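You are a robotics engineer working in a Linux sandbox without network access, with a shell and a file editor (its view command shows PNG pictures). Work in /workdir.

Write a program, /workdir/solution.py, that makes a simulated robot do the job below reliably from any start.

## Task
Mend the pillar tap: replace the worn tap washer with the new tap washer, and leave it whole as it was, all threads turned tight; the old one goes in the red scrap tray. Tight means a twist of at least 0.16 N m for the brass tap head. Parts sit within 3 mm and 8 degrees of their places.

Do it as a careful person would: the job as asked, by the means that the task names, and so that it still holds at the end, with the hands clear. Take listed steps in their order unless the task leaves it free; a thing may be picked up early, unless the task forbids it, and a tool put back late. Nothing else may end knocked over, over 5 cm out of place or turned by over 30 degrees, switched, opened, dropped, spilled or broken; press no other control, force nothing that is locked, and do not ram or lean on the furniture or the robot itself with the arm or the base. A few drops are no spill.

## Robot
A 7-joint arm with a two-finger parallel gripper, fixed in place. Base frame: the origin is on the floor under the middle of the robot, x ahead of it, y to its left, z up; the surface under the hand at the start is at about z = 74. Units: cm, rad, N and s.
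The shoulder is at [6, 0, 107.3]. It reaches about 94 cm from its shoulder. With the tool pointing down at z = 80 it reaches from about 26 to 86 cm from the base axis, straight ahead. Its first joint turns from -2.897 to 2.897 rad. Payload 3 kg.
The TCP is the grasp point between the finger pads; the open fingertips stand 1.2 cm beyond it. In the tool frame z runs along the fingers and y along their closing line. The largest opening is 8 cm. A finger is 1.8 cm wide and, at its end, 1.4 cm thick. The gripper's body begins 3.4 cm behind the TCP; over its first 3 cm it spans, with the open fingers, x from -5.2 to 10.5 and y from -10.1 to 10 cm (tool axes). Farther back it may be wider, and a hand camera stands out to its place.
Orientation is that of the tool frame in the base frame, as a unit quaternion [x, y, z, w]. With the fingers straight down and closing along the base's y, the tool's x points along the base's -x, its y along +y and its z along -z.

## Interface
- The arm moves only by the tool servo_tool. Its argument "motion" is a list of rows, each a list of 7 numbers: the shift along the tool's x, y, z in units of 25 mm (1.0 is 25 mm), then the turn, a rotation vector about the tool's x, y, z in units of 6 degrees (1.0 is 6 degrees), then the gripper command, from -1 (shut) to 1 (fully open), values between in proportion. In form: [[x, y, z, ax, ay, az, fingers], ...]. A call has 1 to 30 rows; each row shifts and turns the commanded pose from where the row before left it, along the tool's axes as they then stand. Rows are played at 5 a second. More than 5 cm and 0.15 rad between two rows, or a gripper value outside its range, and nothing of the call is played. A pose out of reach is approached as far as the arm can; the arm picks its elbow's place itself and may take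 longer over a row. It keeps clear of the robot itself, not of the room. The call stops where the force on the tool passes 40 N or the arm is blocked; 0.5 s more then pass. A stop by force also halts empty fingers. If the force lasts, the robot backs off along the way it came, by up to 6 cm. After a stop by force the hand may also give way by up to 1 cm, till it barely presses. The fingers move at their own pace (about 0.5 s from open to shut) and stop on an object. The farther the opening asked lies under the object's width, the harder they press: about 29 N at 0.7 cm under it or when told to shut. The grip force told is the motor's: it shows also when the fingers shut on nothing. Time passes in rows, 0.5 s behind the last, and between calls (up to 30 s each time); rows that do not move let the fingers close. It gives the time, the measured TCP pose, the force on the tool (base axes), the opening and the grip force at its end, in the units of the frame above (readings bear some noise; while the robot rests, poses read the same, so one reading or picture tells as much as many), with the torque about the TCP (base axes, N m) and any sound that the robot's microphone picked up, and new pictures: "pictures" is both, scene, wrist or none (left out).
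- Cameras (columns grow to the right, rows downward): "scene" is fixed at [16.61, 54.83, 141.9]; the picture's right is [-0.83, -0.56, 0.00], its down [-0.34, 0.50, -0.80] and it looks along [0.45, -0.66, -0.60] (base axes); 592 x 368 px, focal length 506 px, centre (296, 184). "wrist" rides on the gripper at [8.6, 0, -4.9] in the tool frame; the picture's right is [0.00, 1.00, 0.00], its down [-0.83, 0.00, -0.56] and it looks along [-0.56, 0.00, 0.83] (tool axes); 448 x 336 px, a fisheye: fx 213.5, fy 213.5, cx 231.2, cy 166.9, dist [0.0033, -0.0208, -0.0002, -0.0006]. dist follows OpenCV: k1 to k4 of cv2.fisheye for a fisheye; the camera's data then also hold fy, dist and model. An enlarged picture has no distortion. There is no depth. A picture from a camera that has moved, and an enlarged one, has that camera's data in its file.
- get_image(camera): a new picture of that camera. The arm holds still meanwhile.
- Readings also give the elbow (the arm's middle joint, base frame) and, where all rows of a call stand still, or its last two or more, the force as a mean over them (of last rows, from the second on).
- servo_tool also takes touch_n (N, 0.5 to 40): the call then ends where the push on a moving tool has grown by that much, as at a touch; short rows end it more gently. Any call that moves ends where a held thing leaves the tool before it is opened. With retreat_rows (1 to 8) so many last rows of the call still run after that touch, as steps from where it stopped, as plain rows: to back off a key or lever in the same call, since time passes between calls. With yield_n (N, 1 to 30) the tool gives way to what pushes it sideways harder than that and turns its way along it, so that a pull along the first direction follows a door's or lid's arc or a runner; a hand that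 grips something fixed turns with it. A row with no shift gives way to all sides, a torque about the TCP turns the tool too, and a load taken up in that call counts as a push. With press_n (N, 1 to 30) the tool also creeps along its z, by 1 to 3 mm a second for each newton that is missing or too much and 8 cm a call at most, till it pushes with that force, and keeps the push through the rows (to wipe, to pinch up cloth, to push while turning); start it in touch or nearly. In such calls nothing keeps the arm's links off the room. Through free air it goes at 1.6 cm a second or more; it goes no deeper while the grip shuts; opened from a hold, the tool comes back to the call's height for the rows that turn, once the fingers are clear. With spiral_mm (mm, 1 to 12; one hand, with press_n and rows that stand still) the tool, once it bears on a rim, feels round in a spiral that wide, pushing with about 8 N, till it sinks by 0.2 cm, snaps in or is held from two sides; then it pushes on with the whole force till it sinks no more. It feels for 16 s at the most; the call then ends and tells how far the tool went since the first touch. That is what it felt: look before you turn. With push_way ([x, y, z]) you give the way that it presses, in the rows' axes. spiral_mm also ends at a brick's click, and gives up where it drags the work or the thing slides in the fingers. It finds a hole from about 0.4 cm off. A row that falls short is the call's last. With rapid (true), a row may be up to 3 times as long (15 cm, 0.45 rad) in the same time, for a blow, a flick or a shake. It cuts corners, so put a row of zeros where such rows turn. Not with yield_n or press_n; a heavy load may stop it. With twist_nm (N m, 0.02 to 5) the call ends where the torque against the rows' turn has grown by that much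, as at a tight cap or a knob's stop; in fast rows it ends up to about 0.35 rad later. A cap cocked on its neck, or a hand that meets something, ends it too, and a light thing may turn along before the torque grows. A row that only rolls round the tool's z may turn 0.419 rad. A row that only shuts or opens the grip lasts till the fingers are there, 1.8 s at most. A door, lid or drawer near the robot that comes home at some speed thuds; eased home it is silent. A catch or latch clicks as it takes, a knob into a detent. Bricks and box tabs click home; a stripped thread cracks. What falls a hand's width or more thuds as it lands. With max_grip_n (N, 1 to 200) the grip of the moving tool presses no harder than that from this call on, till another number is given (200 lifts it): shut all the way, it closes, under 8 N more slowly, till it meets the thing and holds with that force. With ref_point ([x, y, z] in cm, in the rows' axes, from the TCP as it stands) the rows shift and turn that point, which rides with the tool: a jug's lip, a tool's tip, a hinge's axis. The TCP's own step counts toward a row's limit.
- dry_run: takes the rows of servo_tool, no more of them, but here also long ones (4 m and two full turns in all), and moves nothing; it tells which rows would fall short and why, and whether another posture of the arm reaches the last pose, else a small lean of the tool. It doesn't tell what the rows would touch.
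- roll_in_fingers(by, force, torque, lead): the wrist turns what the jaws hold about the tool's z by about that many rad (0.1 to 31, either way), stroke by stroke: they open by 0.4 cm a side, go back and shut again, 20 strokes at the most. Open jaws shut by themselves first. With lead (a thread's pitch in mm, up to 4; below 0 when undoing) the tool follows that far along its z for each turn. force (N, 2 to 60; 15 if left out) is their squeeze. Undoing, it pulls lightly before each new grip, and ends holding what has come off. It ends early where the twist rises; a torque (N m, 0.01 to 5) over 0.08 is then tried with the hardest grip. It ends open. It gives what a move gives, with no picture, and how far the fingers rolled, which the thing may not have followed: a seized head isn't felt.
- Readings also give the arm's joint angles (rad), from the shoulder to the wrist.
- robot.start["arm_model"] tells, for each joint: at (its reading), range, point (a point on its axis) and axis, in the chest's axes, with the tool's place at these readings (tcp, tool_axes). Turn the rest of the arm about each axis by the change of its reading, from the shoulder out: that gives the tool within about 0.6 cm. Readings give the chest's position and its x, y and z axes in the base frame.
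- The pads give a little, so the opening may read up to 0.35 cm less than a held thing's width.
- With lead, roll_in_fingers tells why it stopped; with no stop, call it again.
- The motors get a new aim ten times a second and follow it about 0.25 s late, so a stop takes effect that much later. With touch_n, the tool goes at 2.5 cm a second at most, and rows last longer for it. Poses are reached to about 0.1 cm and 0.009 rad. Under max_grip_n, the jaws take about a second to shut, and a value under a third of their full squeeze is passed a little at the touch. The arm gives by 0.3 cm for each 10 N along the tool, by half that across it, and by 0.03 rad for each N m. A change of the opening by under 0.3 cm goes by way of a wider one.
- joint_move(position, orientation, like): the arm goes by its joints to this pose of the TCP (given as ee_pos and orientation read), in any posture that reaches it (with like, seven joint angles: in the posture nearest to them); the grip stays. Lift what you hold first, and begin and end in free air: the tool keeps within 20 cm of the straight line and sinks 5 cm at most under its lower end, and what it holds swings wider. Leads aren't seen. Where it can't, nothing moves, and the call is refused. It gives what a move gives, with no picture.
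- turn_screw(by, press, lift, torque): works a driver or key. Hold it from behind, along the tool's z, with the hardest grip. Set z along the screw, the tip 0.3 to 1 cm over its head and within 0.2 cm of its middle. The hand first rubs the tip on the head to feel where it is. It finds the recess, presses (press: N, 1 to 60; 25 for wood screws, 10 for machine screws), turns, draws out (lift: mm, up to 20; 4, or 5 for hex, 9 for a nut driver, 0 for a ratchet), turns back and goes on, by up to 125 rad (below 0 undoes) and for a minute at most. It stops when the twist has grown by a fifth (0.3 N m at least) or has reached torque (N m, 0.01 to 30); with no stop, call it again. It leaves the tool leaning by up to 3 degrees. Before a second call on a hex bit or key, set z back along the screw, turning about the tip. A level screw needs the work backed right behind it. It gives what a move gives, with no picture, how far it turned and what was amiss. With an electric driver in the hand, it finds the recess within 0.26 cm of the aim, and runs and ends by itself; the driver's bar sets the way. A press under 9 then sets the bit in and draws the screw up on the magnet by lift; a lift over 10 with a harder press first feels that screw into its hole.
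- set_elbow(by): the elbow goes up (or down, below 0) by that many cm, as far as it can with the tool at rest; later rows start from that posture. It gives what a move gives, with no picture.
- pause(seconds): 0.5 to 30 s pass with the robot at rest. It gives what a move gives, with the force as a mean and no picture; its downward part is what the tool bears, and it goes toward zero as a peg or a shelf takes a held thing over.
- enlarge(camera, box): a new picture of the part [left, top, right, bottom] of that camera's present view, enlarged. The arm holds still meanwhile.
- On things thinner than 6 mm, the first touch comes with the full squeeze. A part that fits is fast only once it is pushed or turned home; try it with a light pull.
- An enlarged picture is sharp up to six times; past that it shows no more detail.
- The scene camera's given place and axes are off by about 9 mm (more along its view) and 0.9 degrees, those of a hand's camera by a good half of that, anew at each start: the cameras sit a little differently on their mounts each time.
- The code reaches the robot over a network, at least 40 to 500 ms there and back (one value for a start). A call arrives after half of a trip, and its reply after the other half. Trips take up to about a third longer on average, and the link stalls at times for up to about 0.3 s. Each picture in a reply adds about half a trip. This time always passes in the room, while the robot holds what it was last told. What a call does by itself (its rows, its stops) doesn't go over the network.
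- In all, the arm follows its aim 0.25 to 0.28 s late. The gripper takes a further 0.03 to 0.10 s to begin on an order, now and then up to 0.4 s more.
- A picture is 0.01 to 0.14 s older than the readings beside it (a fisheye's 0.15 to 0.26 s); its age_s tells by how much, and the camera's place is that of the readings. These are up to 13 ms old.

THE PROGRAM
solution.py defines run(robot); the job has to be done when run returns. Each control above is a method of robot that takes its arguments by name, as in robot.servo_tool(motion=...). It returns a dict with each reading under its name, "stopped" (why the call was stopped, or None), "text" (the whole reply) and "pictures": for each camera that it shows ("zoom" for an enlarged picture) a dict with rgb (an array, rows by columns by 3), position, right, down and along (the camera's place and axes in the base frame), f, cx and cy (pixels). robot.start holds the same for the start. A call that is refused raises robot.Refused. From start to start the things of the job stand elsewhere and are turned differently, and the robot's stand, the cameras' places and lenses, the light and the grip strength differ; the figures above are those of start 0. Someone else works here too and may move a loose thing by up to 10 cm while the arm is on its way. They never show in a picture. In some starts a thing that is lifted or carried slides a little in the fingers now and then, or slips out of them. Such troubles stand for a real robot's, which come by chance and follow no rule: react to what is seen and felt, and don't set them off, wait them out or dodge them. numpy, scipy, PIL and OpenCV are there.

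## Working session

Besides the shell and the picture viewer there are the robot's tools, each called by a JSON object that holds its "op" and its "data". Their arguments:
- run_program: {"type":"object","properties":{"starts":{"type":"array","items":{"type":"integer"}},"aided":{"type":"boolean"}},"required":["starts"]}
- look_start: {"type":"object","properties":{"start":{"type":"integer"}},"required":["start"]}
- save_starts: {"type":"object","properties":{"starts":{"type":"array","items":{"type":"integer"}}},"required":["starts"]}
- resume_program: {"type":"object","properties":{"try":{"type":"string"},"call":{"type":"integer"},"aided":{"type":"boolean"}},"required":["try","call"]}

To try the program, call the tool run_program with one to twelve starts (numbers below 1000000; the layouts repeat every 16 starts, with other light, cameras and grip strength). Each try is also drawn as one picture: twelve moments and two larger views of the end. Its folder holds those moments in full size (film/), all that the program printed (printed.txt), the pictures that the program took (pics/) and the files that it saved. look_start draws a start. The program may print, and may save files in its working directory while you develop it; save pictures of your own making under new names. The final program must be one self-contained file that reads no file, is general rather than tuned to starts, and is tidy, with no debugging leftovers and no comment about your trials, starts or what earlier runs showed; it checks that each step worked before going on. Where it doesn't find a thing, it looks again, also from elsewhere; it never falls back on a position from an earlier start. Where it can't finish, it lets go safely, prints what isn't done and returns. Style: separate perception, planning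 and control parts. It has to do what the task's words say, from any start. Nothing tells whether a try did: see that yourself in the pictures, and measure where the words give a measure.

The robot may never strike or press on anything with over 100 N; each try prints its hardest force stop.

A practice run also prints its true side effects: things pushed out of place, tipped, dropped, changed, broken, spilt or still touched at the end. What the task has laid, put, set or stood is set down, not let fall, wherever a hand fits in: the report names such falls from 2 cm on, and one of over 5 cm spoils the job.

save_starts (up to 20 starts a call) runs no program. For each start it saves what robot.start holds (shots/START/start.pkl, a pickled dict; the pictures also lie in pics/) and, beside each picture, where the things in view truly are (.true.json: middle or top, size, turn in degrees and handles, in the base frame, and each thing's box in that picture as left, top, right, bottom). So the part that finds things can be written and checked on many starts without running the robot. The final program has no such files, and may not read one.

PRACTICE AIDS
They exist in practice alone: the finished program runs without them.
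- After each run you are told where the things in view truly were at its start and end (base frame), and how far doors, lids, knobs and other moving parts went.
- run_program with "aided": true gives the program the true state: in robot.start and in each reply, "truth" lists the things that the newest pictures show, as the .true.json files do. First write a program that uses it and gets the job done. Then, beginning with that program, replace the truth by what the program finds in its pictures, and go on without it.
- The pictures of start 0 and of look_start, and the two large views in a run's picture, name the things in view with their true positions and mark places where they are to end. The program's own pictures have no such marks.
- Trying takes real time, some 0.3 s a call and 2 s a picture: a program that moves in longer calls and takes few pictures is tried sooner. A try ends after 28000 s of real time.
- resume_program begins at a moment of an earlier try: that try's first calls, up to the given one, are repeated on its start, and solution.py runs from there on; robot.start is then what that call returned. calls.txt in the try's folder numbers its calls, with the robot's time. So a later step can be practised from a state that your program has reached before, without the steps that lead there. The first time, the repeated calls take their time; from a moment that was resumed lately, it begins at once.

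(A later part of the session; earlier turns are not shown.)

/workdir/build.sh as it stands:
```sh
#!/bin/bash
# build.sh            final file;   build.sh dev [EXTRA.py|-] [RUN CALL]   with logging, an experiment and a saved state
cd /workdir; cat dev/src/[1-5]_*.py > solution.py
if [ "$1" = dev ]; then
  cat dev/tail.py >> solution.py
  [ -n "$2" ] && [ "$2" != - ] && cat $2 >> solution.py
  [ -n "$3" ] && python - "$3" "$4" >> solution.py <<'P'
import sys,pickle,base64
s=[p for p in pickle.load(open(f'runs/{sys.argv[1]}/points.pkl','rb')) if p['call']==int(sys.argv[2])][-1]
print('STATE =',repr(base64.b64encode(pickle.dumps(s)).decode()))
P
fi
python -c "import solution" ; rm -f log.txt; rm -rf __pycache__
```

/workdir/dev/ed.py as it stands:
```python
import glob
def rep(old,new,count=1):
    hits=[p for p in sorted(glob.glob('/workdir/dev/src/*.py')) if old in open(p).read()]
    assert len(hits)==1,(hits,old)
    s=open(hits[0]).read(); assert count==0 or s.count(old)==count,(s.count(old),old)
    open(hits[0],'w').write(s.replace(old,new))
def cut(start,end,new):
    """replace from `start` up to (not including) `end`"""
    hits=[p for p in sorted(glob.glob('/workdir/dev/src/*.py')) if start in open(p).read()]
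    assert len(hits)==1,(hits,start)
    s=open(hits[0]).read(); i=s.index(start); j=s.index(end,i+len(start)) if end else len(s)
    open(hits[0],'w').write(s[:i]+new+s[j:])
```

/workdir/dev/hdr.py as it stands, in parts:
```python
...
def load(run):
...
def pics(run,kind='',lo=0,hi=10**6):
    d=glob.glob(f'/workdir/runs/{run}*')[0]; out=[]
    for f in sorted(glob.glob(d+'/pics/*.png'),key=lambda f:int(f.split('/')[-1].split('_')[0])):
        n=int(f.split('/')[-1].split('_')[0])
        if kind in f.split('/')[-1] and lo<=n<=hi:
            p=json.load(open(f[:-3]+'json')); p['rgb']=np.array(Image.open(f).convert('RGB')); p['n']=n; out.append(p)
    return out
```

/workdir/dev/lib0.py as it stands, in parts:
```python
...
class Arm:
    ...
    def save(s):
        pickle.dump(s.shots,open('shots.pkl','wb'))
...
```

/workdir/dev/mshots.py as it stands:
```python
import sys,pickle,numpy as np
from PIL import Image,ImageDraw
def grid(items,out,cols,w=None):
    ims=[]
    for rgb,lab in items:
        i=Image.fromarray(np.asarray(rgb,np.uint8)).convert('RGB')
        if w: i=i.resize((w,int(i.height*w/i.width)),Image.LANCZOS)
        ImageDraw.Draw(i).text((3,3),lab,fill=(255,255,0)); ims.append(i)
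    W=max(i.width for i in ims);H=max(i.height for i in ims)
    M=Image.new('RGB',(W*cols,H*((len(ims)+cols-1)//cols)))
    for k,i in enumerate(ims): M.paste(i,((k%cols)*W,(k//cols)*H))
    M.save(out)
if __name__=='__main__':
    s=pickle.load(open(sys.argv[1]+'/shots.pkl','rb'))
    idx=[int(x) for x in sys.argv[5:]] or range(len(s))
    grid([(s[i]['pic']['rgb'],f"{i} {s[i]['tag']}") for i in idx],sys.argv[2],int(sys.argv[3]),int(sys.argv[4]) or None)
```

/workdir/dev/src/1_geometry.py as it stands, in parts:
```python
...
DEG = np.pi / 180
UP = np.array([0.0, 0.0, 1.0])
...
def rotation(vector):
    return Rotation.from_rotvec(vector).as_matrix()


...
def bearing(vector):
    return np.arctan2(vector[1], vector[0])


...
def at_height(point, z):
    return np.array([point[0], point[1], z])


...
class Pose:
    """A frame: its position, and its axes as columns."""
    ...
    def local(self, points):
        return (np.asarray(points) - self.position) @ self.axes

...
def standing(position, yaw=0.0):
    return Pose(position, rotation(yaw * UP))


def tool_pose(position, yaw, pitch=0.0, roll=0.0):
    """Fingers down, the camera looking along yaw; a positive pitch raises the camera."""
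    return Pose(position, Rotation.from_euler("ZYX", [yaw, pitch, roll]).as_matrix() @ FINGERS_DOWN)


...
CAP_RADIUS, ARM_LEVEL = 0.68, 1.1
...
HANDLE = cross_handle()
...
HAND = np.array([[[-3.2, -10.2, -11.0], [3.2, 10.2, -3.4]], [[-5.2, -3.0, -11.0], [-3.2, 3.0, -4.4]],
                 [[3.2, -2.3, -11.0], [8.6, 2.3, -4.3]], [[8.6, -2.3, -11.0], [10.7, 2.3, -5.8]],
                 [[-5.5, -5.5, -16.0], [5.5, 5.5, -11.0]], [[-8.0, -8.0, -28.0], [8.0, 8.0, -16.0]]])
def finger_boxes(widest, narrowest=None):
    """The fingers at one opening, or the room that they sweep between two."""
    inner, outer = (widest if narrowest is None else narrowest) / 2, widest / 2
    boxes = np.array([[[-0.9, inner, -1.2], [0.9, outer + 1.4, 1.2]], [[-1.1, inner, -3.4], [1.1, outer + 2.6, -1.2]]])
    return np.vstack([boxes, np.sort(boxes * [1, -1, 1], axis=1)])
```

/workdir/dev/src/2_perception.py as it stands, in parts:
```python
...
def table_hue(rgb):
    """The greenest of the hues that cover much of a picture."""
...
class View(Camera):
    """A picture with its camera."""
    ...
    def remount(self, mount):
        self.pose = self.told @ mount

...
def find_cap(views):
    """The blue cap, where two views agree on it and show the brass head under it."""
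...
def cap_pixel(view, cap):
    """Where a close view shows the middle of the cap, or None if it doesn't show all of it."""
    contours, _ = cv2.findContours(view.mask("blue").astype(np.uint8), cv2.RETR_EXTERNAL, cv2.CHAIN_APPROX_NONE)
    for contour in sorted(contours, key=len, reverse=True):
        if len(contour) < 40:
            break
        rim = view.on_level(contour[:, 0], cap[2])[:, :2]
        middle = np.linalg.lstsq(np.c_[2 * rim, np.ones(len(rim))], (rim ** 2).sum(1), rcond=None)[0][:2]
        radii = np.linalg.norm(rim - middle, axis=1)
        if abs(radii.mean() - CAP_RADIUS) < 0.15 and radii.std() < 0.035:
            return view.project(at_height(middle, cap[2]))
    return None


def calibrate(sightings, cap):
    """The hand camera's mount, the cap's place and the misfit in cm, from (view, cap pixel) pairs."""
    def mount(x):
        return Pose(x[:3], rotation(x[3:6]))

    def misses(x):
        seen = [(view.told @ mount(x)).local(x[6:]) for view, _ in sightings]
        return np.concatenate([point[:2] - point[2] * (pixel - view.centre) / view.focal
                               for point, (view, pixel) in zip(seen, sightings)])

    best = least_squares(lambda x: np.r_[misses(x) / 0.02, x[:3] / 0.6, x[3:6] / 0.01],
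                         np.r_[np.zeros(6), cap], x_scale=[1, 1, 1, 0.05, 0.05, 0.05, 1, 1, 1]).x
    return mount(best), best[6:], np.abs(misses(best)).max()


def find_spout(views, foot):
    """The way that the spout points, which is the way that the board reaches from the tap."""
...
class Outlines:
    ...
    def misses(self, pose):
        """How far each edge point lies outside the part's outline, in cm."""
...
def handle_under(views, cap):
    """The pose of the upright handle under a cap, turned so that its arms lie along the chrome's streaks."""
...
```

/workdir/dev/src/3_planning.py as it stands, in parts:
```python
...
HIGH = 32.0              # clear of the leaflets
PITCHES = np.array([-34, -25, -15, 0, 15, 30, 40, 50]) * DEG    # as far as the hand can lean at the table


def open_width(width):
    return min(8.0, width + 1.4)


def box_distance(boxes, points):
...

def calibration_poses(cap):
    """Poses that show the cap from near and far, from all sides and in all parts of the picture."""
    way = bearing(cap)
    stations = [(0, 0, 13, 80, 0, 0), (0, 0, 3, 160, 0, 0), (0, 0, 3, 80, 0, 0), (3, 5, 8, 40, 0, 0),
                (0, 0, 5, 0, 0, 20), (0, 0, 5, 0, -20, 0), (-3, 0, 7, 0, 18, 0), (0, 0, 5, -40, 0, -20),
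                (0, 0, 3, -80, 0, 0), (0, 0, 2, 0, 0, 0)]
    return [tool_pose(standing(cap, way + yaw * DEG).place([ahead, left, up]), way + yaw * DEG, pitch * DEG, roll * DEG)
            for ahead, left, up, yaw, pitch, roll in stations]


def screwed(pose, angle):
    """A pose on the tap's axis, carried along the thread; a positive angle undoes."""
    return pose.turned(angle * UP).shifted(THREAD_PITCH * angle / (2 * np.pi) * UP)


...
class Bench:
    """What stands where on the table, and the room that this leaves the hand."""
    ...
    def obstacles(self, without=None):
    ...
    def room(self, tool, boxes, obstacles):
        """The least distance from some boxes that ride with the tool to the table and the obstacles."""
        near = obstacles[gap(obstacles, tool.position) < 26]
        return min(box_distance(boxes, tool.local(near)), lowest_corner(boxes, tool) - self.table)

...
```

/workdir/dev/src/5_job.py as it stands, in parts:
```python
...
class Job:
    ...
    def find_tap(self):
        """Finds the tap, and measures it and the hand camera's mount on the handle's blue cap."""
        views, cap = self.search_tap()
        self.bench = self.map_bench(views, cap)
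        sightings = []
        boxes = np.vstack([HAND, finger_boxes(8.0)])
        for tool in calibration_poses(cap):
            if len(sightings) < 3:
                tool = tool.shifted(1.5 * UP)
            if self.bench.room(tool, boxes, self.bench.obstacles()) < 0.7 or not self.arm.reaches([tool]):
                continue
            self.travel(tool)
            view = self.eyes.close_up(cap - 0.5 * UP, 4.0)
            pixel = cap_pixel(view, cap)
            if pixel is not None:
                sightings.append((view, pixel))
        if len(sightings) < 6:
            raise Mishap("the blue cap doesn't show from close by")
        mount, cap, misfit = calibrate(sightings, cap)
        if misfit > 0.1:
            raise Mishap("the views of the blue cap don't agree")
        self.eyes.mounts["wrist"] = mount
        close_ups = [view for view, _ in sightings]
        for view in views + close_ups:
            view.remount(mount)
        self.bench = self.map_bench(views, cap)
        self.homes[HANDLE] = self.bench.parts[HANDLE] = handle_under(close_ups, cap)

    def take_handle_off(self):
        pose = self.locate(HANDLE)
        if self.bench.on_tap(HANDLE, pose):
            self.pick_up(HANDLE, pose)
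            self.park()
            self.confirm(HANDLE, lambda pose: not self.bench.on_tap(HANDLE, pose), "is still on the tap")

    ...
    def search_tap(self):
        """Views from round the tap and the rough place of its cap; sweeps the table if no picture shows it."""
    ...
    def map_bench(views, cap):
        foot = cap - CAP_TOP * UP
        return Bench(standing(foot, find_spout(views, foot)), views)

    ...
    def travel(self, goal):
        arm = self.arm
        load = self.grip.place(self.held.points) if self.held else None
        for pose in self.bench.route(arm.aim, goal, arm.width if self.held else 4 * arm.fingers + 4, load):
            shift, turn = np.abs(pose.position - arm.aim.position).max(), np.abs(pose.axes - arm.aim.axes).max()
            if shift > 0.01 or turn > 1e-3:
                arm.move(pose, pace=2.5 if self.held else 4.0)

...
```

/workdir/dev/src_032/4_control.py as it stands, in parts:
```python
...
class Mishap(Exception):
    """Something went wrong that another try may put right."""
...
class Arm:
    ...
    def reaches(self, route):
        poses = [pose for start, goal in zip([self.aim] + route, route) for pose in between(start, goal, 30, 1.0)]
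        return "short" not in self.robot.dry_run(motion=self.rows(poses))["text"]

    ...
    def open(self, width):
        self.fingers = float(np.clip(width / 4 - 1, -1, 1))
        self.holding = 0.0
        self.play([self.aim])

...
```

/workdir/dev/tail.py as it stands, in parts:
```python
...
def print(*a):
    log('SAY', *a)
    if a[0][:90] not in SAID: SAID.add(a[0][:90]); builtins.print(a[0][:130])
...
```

View /tmp/g.png

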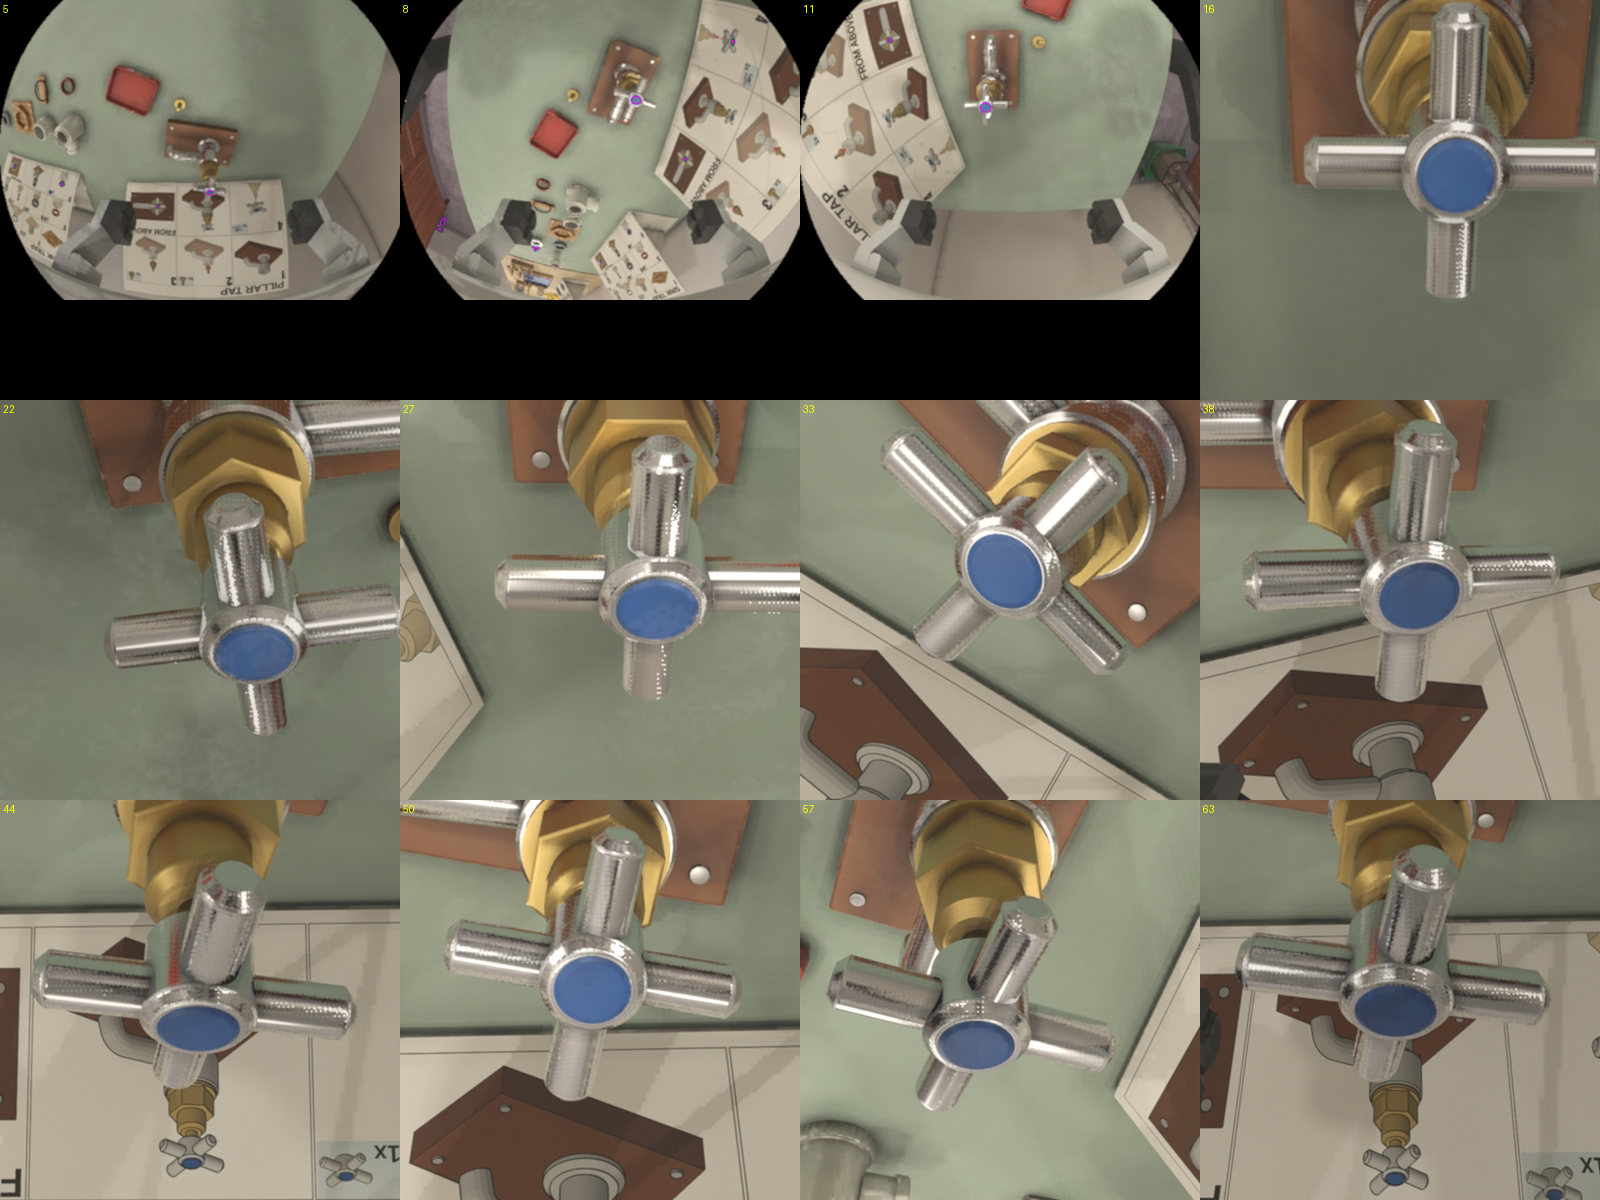

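```bash
cd /workdir && cat > /tmp/a.py <<'P'
exec(open('/workdir/dev/hdr.py').read())
import re,time
rows=[]
for d in sorted(glob.glob('/workdir/runs/0[23][0-9]_start*')):
    run=d.split('/')[-1]
    if run[:3] not in ('028','030','031','032','033'): continue
    try:
        w=pics(run+'/','wrist',0,0)[0]
    except Exception as e:
        w=None
    fs=sorted(glob.glob(d+'/pics/*.png'),key=lambda f:int(f.split('/')[-1].split('_')[0]))
    L=[]
    for f in fs[:20]:
        p=json.load(open(f[:-3]+'json')); p['rgb']=np.array(Image.open(f).convert('RGB')); p['k']=f.split('_')[-1][:-4]; L.append(p)
    hue=table_hue([p for p in L if p['k']=='wrist'][0]['rgb'])
    iz=[i for i,p in enumerate(L) if p['k']=='zoom'][0]
    views=[View(p,hue,Pose([0,0,0])) for p in L[iz-3:iz]]
    cap=find_cap(views)
    S=[]
    for p in L[iz:iz+8]:
        if p['k']!='zoom': break
        v=View(p,hue,Pose([0,0,0])); px=cap_pixel(v,at_height(cap,89.1))
        if px is not None: S.append((v,px))
    m,c,mis=calibrate(S,cap)
    rows.append(np.r_[cap-c,m.position,Rotation.from_matrix(m.axes).as_rotvec()/DEG,c[2],mis])
    if abs(cap-c).max()>0.9: print(run,rows[-1])
rows=np.array(rows); print(len(rows)); print(rows.std(0)); print(np.abs(rows).max(0))
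np.save('/tmp/mounts.npy',rows)
P
python /tmp/a.py
```

```text
028_start20 [ 0.21  0.38 -1.35 -0.47  0.12 -0.97 -0.7  -0.08 -0.5  89.15  0.01]
028_start24 [ 0.07 -0.22 -1.06  0.15  0.34 -0.04 -0.26  0.37 -0.11 89.16  0.03]
031_start46 [ 0.03  0.29 -1.08 -0.24  0.52 -0.76  0.01 -0.31  0.44 89.12  0.02]
031_start49 [ 0.22  0.32 -1.33 -0.26  0.9  -0.59  0.49 -0.24  0.15 89.19  0.01]
032_start49 [ 0.21  0.36 -1.22 -0.27  0.84 -0.58  0.32 -0.26  0.03 89.16  0.01]
032_start55 [ 0.27  0.33 -0.98 -0.27  0.12 -0.19 -0.67 -0.27  0.25 89.13  0.01]
032_start60 [ 0.01 -0.29 -1.2   0.25  0.59 -0.87 -0.04 -0.07 -0.22 89.12  0.02]
033_start102 [-0.32 -0.32  1.31 -0.18 -0.39 -0.57  0.53 -0.24  0.1  89.16  0.01]
033_start106 [ 0.05  0.28 -1.05  0.01  0.63  0.59  0.07  0.16  0.58 89.12  0.02]
033_start107 [ 0.15  0.64 -1.04 -0.68  0.2  -0.15 -0.29  0.07 -0.36 89.21  0.01]
033_start109 [-0.01  0.81 -1.47 -0.3   0.65  1.07 -0.23 -0.19 -0.14 89.15  0.01]
60
[0.18 0.31 0.57 0.26 0.31 0.62 0.33 0.22 0.29 0.03 0.01]
[ 0.52  0.81  1.47  0.68  0.9   1.75  0.78  0.47  0.66 89.22  0.04]
```

```bash
cd /workdir && cp -r dev/src dev/src_033 && python - <<'P'
import sys; sys.path.insert(0,'dev')
from ed import *
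cut('def calibration_poses(cap):','def screwed(','''def calibration_pose(cap, ahead, left, up, yaw, pitch, roll):
    """The tool's pose at one of the stations round the cap."""
    yaw = bearing(cap) + yaw * DEG
    return tool_pose(standing(cap, yaw).place([ahead, left, up]), yaw, pitch * DEG, roll * DEG)


''')
rep('''PITCHES = np.array([-34, -25, -15, 0, 15, 30, 40, 50]) * DEG    # as far as the hand can lean at the table
''','''PITCHES = np.array([-34, -25, -15, 0, 15, 30, 40, 50]) * DEG    # as far as the hand can lean at the table

# These show the cap from all sides and in all parts of the picture; they close in as its place gets surer.
STATIONS = [(0, 0, 14, 80, 0, 0), (3, 5, 10, 40, 0, 0), (-3, 0, 8, 0, 18, 0), (0, 0, 7, 0, -20, 0),
            (0, 0, 5, 0, 0, 20), (0, 0, 5, -40, 0, -20), (0, 0, 3, -80, 0, 0), (0, 0, 2, 0, 0, 0),
            (0, 0, 3, 80, 0, 0), (0, 0, 3, 160, 0, 0)]
''')
rep('abs(radii.mean() - CAP_RADIUS) < 0.15','abs(radii.mean() - CAP_RADIUS) < 0.22')
rep('''    best = least_squares(lambda x: np.r_[misses(x) / 0.02, x[:3] / 0.6, x[3:6] / 0.01],
''','''    best = least_squares(lambda x: np.r_[misses(x) / 0.02, x[:3] / 0.6, x[3:6] / 0.01, (x[6:] - cap) / 1.5],
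''')
cut('        views, cap = self.search_tap()\n','    def take_handle_off','''        views, cap = self.search_tap()
        self.bench = self.map_bench(views, cap)
        sightings = []
        boxes = np.vstack([HAND, finger_boxes(8.0)])
        for station in STATIONS:
            tool = calibration_pose(cap, *station)
            if self.bench.room(tool, boxes, self.bench.obstacles()) < 0.7 or not self.arm.reaches([tool]):
                continue
            self.travel(tool)
            close_up = self.eyes.close_up(cap - 0.5 * UP, 4.0)
            pixel = cap_pixel(close_up, cap)
            if pixel is None:
                continue
            mount, place, misfit = calibrate([*sightings, (close_up, pixel)], cap)
            if misfit < 0.1:
                sightings.append((close_up, pixel))
                cap, self.eyes.mounts["wrist"] = place, mount
                for view in views + [view for view, _ in sightings]:
                    view.remount(mount)
                self.bench = self.map_bench(views, cap)
        if len(sightings) < 6:
            raise Mishap("too few close views agree on the blue cap")
        self.homes[HANDLE] = self.bench.parts[HANDLE] = handle_under([view for view, _ in sightings], cap)

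''')
P
bash build.sh
cat > /tmp/a.py <<'P'
exec(open('/workdir/dev/hdr.py').read())
import time
# simulate the progressive scheme with 1.5 x the usual errors
w=pics('033_start109','wrist',0,0)[0]
on_tool=Pose([8.6,0,-4.9],np.array([[0,1,0],[-0.827,0,-0.562],[-0.562,0,0.827]]).T)
rng=np.random.default_rng(0); true=np.array([44.4,64.2,89.15])
class V: pass
E=[];RR=[]
for k in range(150):
    m=Pose(rng.normal(0,1,3)*[.4,.4,.9],rotation(rng.normal(0,.45*DEG,3)))
    cap=true+rng.normal(0,1,3)*[.3,.45,.9]; est=Pose([0,0,0]); S=[]; e=[cap[2]-true[2]]; rr=[]
    for st in STATIONS:
        tool=calibration_pose(cap,*st); v=V(); v.told=tool@on_tool; v.centre=np.zeros(2); v.focal=1000
        p=(v.told@m).local(true+rng.normal(0,.012,3)); px=1000*p[:2]/p[2]
        rr.append(.71*((v.told@est).z-cap[2])/((v.told@m).z-true[2]))
        S.append((v,px)); est,cap,mis=calibrate(S,cap); e.append(cap[2]-true[2])
    E.append(e); RR.append(rr)
E=np.array(E); RR=np.array(RR); print(E.std(0)); print(abs(E).max(0)); print(RR.min(0),RR.max(0))
hue=table_hue(w['rgb']); views=[View(p,hue,Pose([0,0,0])) for p in pics('033_start109','wrist',0,11)[1:]]
t=time.process_time(); foot=np.array([44.4,64.2,74]); b=Bench(standing(foot,find_spout(views,foot)),views); print(time.process_time()-t)
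P
python /tmp/a.py
```

```text
[0.8  0.75 0.59 0.46 0.08 0.05 0.03 0.03 0.03 0.03 0.03]
[2.09 1.96 1.65 1.21 0.26 0.11 0.1  0.09 0.09 0.07 0.07]
[0.63 0.62 0.64 0.68 0.7  0.69 0.69 0.7  0.7  0.71] [0.84 0.84 0.79 0.75 0.72 0.73 0.73 0.72 0.71 0.71]
0.2735506600000015
```

{"op": "run_program", "data": {"starts": [109,112,113,114,115,116,117,118,119,120,121,122]}}

```text
start 109: the program ran to its end; ended at 565 s after 422 calls; force stops 0; side effects: none; picture: runs/034_start109/film.png
truly, at the start (base frame, cm): new tap washer middle [43.8, 53.2, 75.7], turned -37.0 degrees; brass tap head middle [44.4, 64.2, 85.1], turned -45.0 degrees; cross handle middle [44.4, 64.2, 88.2], turned -45.0 degrees; scrap tray top [49.7, 44.7, 74.4], turned -62.0 degrees; red seal middle [61.7, 32.7, 74.6], turned -45.0 degrees; black sealing ring middle [69.2, 26.7, 75.2], turned -45.0 degrees; seal rest middle [69.2, 26.7, 74.5], turned -45.0 degrees; trap body middle [69.1, 41.5, 77.6], turned 45.0 degrees; red scrap tray middle [49.7, 44.7, 74.9], turned -62.0 degrees; trap bottom middle [76.2, 33.8, 76.6], turned -45.0 degrees
truly, at the end (base frame, cm): brass tap head middle [44.4, 64.2, 85.1], turned -44.0 degrees; cross handle middle [44.4, 64.2, 88.2], turned -45.0 degrees; worn tap washer middle [49.7, 44.8, 76.1], turned -59.0 degrees; scrap tray top [49.8, 44.8, 74.4], turned -62.0 degrees; red scrap tray middle [49.8, 44.8, 74.9], turned -62.0 degrees; trap body middle [69.1, 41.5, 77.6], turned 45.0 degrees; red seal middle [61.7, 32.7, 74.6], turned -45.0 degrees; black sealing ring middle [69.2, 26.7, 75.2], turned -45.0 degrees; seal rest middle [69.2, 26.7, 74.5], turned -45.0 degrees; trap bottom middle [76.2, 33.8, 76.6], turned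 -45.0 degrees; tap leaflet middle [57.6, 81.2, 87.3], turned -33.0 degrees
The tap is mended.

start 112: the program ran to its end; ended at 599 s after 402 calls; force stops 0; side effects: none; picture: runs/034_start112/film.png
truly, at the start (base frame, cm): new tap washer middle [49.8, 14.9, 75.7], turned 68.0 degrees; brass tap head middle [66.8, 9.0, 85.1], turned -90.0 degrees; cross handle middle [66.8, 9.0, 88.2], turned -90.0 degrees; scrap tray top [53.3, 2.9, 74.4], turned -118.0 degrees; red seal middle [56.8, -25.5, 74.6], turned -90.0 degrees; trap body middle [68.2, -24.5, 77.6], turned 0.0 degrees; red scrap tray middle [53.3, 2.9, 74.9], turned -118.0 degrees; black sealing ring middle [57.8, -35.0, 75.2], turned -90.0 degrees; seal rest middle [57.8, -35.0, 74.5], turned -90.0 degrees; trap bottom middle [67.8, -35.0, 76.6], turned -90.0 degrees
truly, at the end (base frame, cm): brass tap head middle [66.8, 9.0, 85.1], turned -90.0 degrees; cross handle middle [66.8, 9.0, 88.2], turned -90.0 degrees; worn tap washer middle [53.3, 3.1, 76.1], turned -92.0 degrees; scrap tray top [53.4, 2.9, 74.4], turned -118.0 degrees; red scrap tray middle [53.4, 2.9, 74.9], turned -118.0 degrees; trap body middle [68.2, -24.5, 77.6], turned 0.0 degrees; red seal middle [56.8, -25.5, 74.6], turned -90.0 degrees; tap leaflet middle [88.3, 1.8, 87.3], turned -78.0 degrees
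The tap is mended.

start 113: the program ran to its end; ended at 834 s after 538 calls; force stops 0; side effects: none; picture: runs/034_start113/film.png
truly, at the start (base frame, cm): new tap washer middle [62.8, 23.5, 75.7], turned -51.0 degrees; brass tap head middle [66.8, 14.0, 85.1], turned -90.0 degrees; cross handle middle [66.8, 14.0, 88.2], turned -90.0 degrees; scrap tray top [61.9, -5.3, 74.4], turned -117.0 degrees
truly, at the end (base frame, cm): brass tap head middle [66.8, 14.0, 85.1], turned 91.0 degrees; cross handle middle [66.8, 14.0, 88.2], turned -89.0 degrees; worn tap washer middle [62.1, -5.3, 76.1], turned -85.0 degrees; scrap tray top [61.9, -5.3, 74.4], turned -117.0 degrees; red scrap tray middle [61.9, -5.3, 74.9], turned -117.0 degrees; trap body middle [68.2, -19.5, 77.6], turned 0.0 degrees; red seal middle [56.8, -20.5, 74.6], turned -90.0 degrees; tap leaflet middle [86.8, 4.2, 87.3], turned -86.0 degrees; black sealing ring middle [57.8, -30.0, 75.2], turned -90.0 degrees; trap bottom middle [67.8, -30.0, 76.6], turned -90.0 degrees; seal rest middle [57.8, -30.0, 74.5], turned -90.0 degrees
While trying to screw the head in tight: the part slipped out of the fingers
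While trying to screw the head in tight: the part slid in the fingers
The tap is mended.

start 114: the program ran to its end; ended at 639 s after 424 calls; force stops 0; side effects: none; picture: runs/034_start114/film.png
truly, at the start (base frame, cm): new tap washer middle [33.6, 54.4, 75.7], turned -133.0 degrees; brass tap head middle [51.5, 50.1, 85.1], turned -45.0 degrees; cross handle middle [51.5, 50.1, 88.2], turned -45.0 degrees; scrap tray top [57.6, 33.7, 74.4], turned -53.0 degrees
truly, at the end (base frame, cm): brass tap head middle [51.5, 50.1, 85.1], turned -48.0 degrees; cross handle middle [51.5, 50.1, 88.2], turned -45.0 degrees; worn tap washer middle [57.7, 33.7, 76.1], turned -59.0 degrees; scrap tray top [57.7, 33.7, 74.4], turned -53.0 degrees; red scrap tray middle [57.7, 33.7, 74.9], turned -53.0 degrees; trap body middle [76.2, 27.4, 77.6], turned 45.0 degrees; red seal middle [68.8, 18.6, 74.6], turned -45.0 degrees; black sealing ring middle [76.2, 12.6, 75.2], turned -45.0 degrees; trap bottom middle [83.3, 19.7, 76.6], turned -45.0 degrees; seal rest middle [76.2, 12.6, 74.5], turned -45.0 degrees; tap leaflet middle [62.7, 72.2, 87.3], turned -48.0 degrees
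The tap is mended.

start 115: the program ran to its end; ended at 675 s after 429 calls; force stops 0; side effects: none; picture: runs/034_start115/film.png
truly, at the start (base frame, cm): new tap washer middle [45.3, 54.3, 75.7], turned 79.0 degrees; brass tap head middle [58.5, 57.1, 85.1], turned -45.0 degrees; cross handle middle [58.5, 57.1, 88.2], turned -45.0 degrees; scrap tray top [53.7, 37.7, 74.4], turned -59.0 degrees
truly, at the end (base frame, cm): brass tap head middle [58.5, 57.1, 85.1], turned -46.0 degrees; cross handle middle [58.5, 57.1, 88.2], turned -45.0 degrees; worn tap washer middle [53.5, 37.7, 76.1], turned -54.0 degrees; scrap tray top [53.7, 37.7, 74.4], turned -59.0 degrees; red scrap tray middle [53.7, 37.7, 74.9], turned -59.0 degrees; red seal middle [75.9, 25.7, 74.6], turned -45.0 degrees; trap body middle [83.3, 34.5, 77.6], turned 45.0 degrees
The tap is mended.

start 116: the program ran to its end; ended at 635 s after 423 calls; force stops 0; side effects: none; picture: runs/034_start116/film.png
truly, at the start (base frame, cm): new tap washer middle [45.9, 43.9, 75.7], turned -61.0 degrees; brass tap head middle [47.9, 53.6, 85.1], turned -45.0 degrees; cross handle middle [47.9, 53.6, 88.2], turned -45.0 degrees; scrap tray top [61.6, 43.3, 74.4], turned -49.0 degrees
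truly, at the end (base frame, cm): brass tap head middle [47.9, 53.6, 85.1], turned -44.0 degrees; cross handle middle [47.9, 53.6, 88.2], turned -45.0 degrees; worn tap washer middle [61.5, 43.2, 76.1], turned 32.0 degrees; scrap tray top [61.6, 43.3, 74.4], turned -49.0 degrees; red scrap tray middle [61.6, 43.3, 74.9], turned -49.0 degrees; trap body middle [72.6, 30.9, 77.6], turned 45.0 degrees; red seal middle [65.3, 22.1, 74.6], turned -45.0 degrees; tap leaflet middle [57.9, 74.1, 87.3], turned -40.0 degrees; trap bottom middle [79.8, 23.2, 76.6], turned -45.0 degrees; black sealing ring middle [72.7, 16.1, 75.2], turned -45.0 degrees; seal rest middle [72.7, 16.1, 74.5], turned -45.0 degrees
The tap is mended.

start 117: the program ran to its end; ended at 582 s after 435 calls; force stops 0; side effects: none; picture: runs/034_start117/film.png
truly, at the start (base frame, cm): new tap washer middle [77.5, 23.4, 75.7], turned -39.0 degrees; brass tap head middle [66.8, 34.0, 85.1], turned -90.0 degrees; cross handle middle [66.8, 34.0, 88.2], turned -90.0 degrees; scrap tray top [47.5, 28.6, 74.4], turned 103.0 degrees; red scrap tray middle [47.5, 28.6, 74.9], turned 103.0 degrees
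truly, at the end (base frame, cm): brass tap head middle [66.8, 34.0, 85.1], turned -90.0 degrees; cross handle middle [66.8, 34.0, 88.2], turned -90.0 degrees; worn tap washer middle [47.5, 28.6, 76.1], turned -87.0 degrees; scrap tray top [47.5, 28.6, 74.4], turned 103.0 degrees; red scrap tray middle [47.5, 28.6, 74.9], turned 103.0 degrees
While trying to take the handle off: the part slipped out of the fingers
While trying to screw the head in tight: the tap head doesn't go into its place
The tap is mended.

start 118: the program ran to its end; ended at 683 s after 2202 calls; force stops 0; side effects: none; picture: runs/034_start118/film.png
truly, at the start (base frame, cm): new tap washer middle [38.4, 61.8, 75.7], turned -128.0 degrees; brass tap head middle [47.9, 67.7, 85.1], turned -45.0 degrees; cross handle middle [47.9, 67.7, 88.2], turned -45.0 degrees; scrap tray top [44.2, 47.5, 74.4], turned -23.0 degrees
truly, at the end (base frame, cm): brass tap head middle [47.9, 67.7, 85.1], turned -44.0 degrees; cross handle middle [47.9, 67.7, 88.2], turned -45.0 degrees; worn tap washer middle [44.2, 47.4, 76.1], turned -56.0 degrees; scrap tray top [44.3, 47.5, 74.4], turned -23.0 degrees; red scrap tray middle [44.3, 47.5, 74.9], turned -23.0 degrees; red seal middle [65.3, 36.3, 74.6], turned -45.0 degrees; trap body middle [72.6, 45.1, 77.6], turned 45.0 degrees
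While trying to take the handle off: the table has no free spot
While trying to take the handle off: the table has no free spot
While trying to take the handle off: the table has no free spot
The tap is mended.

start 119: the program ran to its end; ended at 850 s after 648 calls; force stops 0; side effects: none; picture: runs/034_start119/film.png
truly, at the start (base frame, cm): new tap washer middle [53.0, 17.7, 75.7], turned -16.0 degrees; brass tap head middle [66.8, 9.0, 85.1], turned -90.0 degrees; cross handle middle [66.8, 9.0, 88.2], turned -90.0 degrees; scrap tray top [49.8, 1.2, 74.4], turned -117.0 degrees; red scrap tray middle [49.8, 1.2, 74.9], turned -117.0 degrees
truly, at the end (base frame, cm): brass tap head middle [66.8, 9.0, 85.1], turned -89.0 degrees; cross handle middle [66.8, 9.0, 88.2], turned 1.0 degrees; worn tap washer middle [49.6, 1.4, 76.1], turned -96.0 degrees; scrap tray top [49.8, 1.2, 74.4], turned -117.0 degrees; red scrap tray middle [49.8, 1.2, 74.9], turned -117.0 degrees; red seal middle [56.8, -25.5, 74.6], turned -90.0 degrees; trap body middle [68.2, -24.5, 77.6], turned 0.0 degrees
While trying to push the handle on: the part slipped out of the fingers
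While trying to push the handle on: the handle has moved
While trying to push the handle on: the part slipped out of the fingers
While trying to push the handle on: the part slipped out of the fingers
While trying to push the handle on: the part slid in the fingers
While trying to push the handle on: the part slipped out of the fingers
While trying to push the handle on: the part slipped out of the fingers
While trying to push the handle on: the part slipped out of the fingers
The tap is mended.

start 120: the program ran to its end; ended at 596 s after 435 calls; force stops 0; side effects: none; picture: runs/034_start120/film.png
truly, at the start (base frame, cm): new tap washer middle [41.3, 54.6, 75.7], turned 171.0 degrees; brass tap head middle [51.5, 50.1, 85.1], turned -45.0 degrees; cross handle middle [51.5, 50.1, 88.2], turned -45.0 degrees; scrap tray top [49.2, 35.3, 74.4], turned -40.0 degrees; red scrap tray middle [49.2, 35.3, 74.9], turned -40.0 degrees
truly, at the end (base frame, cm): brass tap head middle [51.5, 50.1, 85.1], turned -45.0 degrees; cross handle middle [51.5, 50.1, 88.2], turned -46.0 degrees; worn tap washer middle [49.0, 35.4, 76.1], turned -54.0 degrees; scrap tray top [49.2, 35.3, 74.4], turned -40.0 degrees; red scrap tray middle [49.2, 35.3, 74.9], turned -40.0 degrees; tap leaflet middle [64.1, 60.4, 87.3], turned -50.0 degrees; trap body middle [76.2, 27.4, 77.6], turned 45.0 degrees; red seal middle [68.8, 18.6, 74.6], turned -45.0 degrees
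While trying to take the handle off: the part slid in the fingers
The tap is mended.

start 121: the program ran to its end; ended at 1037 s after 692 calls; force stops 0; side effects: none; picture: runs/034_start121/film.png
truly, at the start (base frame, cm): new tap washer middle [27.9, 49.4, 75.7], turned 52.0 degrees; brass tap head middle [47.9, 53.6, 85.1], turned -45.0 degrees; cross handle middle [47.9, 53.6, 88.2], turned -45.0 degrees; scrap tray top [47.5, 36.7, 74.4], turned -63.0 degrees; red seal middle [65.3, 22.1, 74.6], turned -45.0 degrees
truly, at the end (base frame, cm): brass tap head middle [47.9, 53.6, 85.1], turned -45.0 degrees; cross handle middle [47.9, 53.6, 88.2], turned 135.0 degrees; worn tap washer middle [47.5, 36.6, 76.1], turned -57.0 degrees; scrap tray top [47.6, 36.7, 74.4], turned -63.0 degrees; red scrap tray middle [47.6, 36.7, 74.9], turned -63.0 degrees; trap body middle [72.6, 30.9, 77.6], turned 45.0 degrees; red seal middle [65.3, 22.1, 74.6], turned -45.0 degrees; tap leaflet middle [70.3, 65.0, 87.3], turned -43.0 degrees
While trying to put the new washer in: the part slipped out of the fingers
While trying to push the handle on: the part slipped out of the fingers
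While trying to push the handle on: the part slipped out of the fingers
While trying to push the handle on: the part slipped out of the fingers
While trying to push the handle on: the part slipped out of the fingers
The tap is mended.

start 122: the program ran to its end; ended at 557 s after 423 calls; force stops 0; side effects: none; picture: runs/034_start122/film.png
truly, at the start (base frame, cm): new tap washer middle [34.7, 62.3, 75.7], turned -127.0 degrees; brass tap head middle [51.5, 57.1, 85.1], turned -45.0 degrees; cross handle middle [51.5, 57.1, 88.2], turned -45.0 degrees; scrap tray top [54.0, 39.6, 74.4], turned -64.0 degrees
truly, at the end (base frame, cm): brass tap head middle [51.5, 57.1, 85.1], turned -44.0 degrees; cross handle middle [51.5, 57.1, 88.2], turned -45.0 degrees; worn tap washer middle [53.9, 39.8, 76.1], turned -58.0 degrees; scrap tray top [54.0, 39.7, 74.4], turned -64.0 degrees; red scrap tray middle [54.0, 39.7, 74.9], turned -64.0 degrees; trap body middle [76.2, 34.5, 77.6], turned 45.0 degrees; red seal middle [68.8, 25.7, 74.6], turned -45.0 degrees; tap leaflet middle [64.6, 73.1, 87.3], turned -51.0 degrees; black sealing ring middle [76.2, 19.7, 75.2], turned -45.0 degrees; seal rest middle [76.2, 19.7, 74.5], turned -45.0 degrees; trap bottom middle [83.3, 26.7, 76.6], turned -45.0 degrees
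The tap is mended.
```

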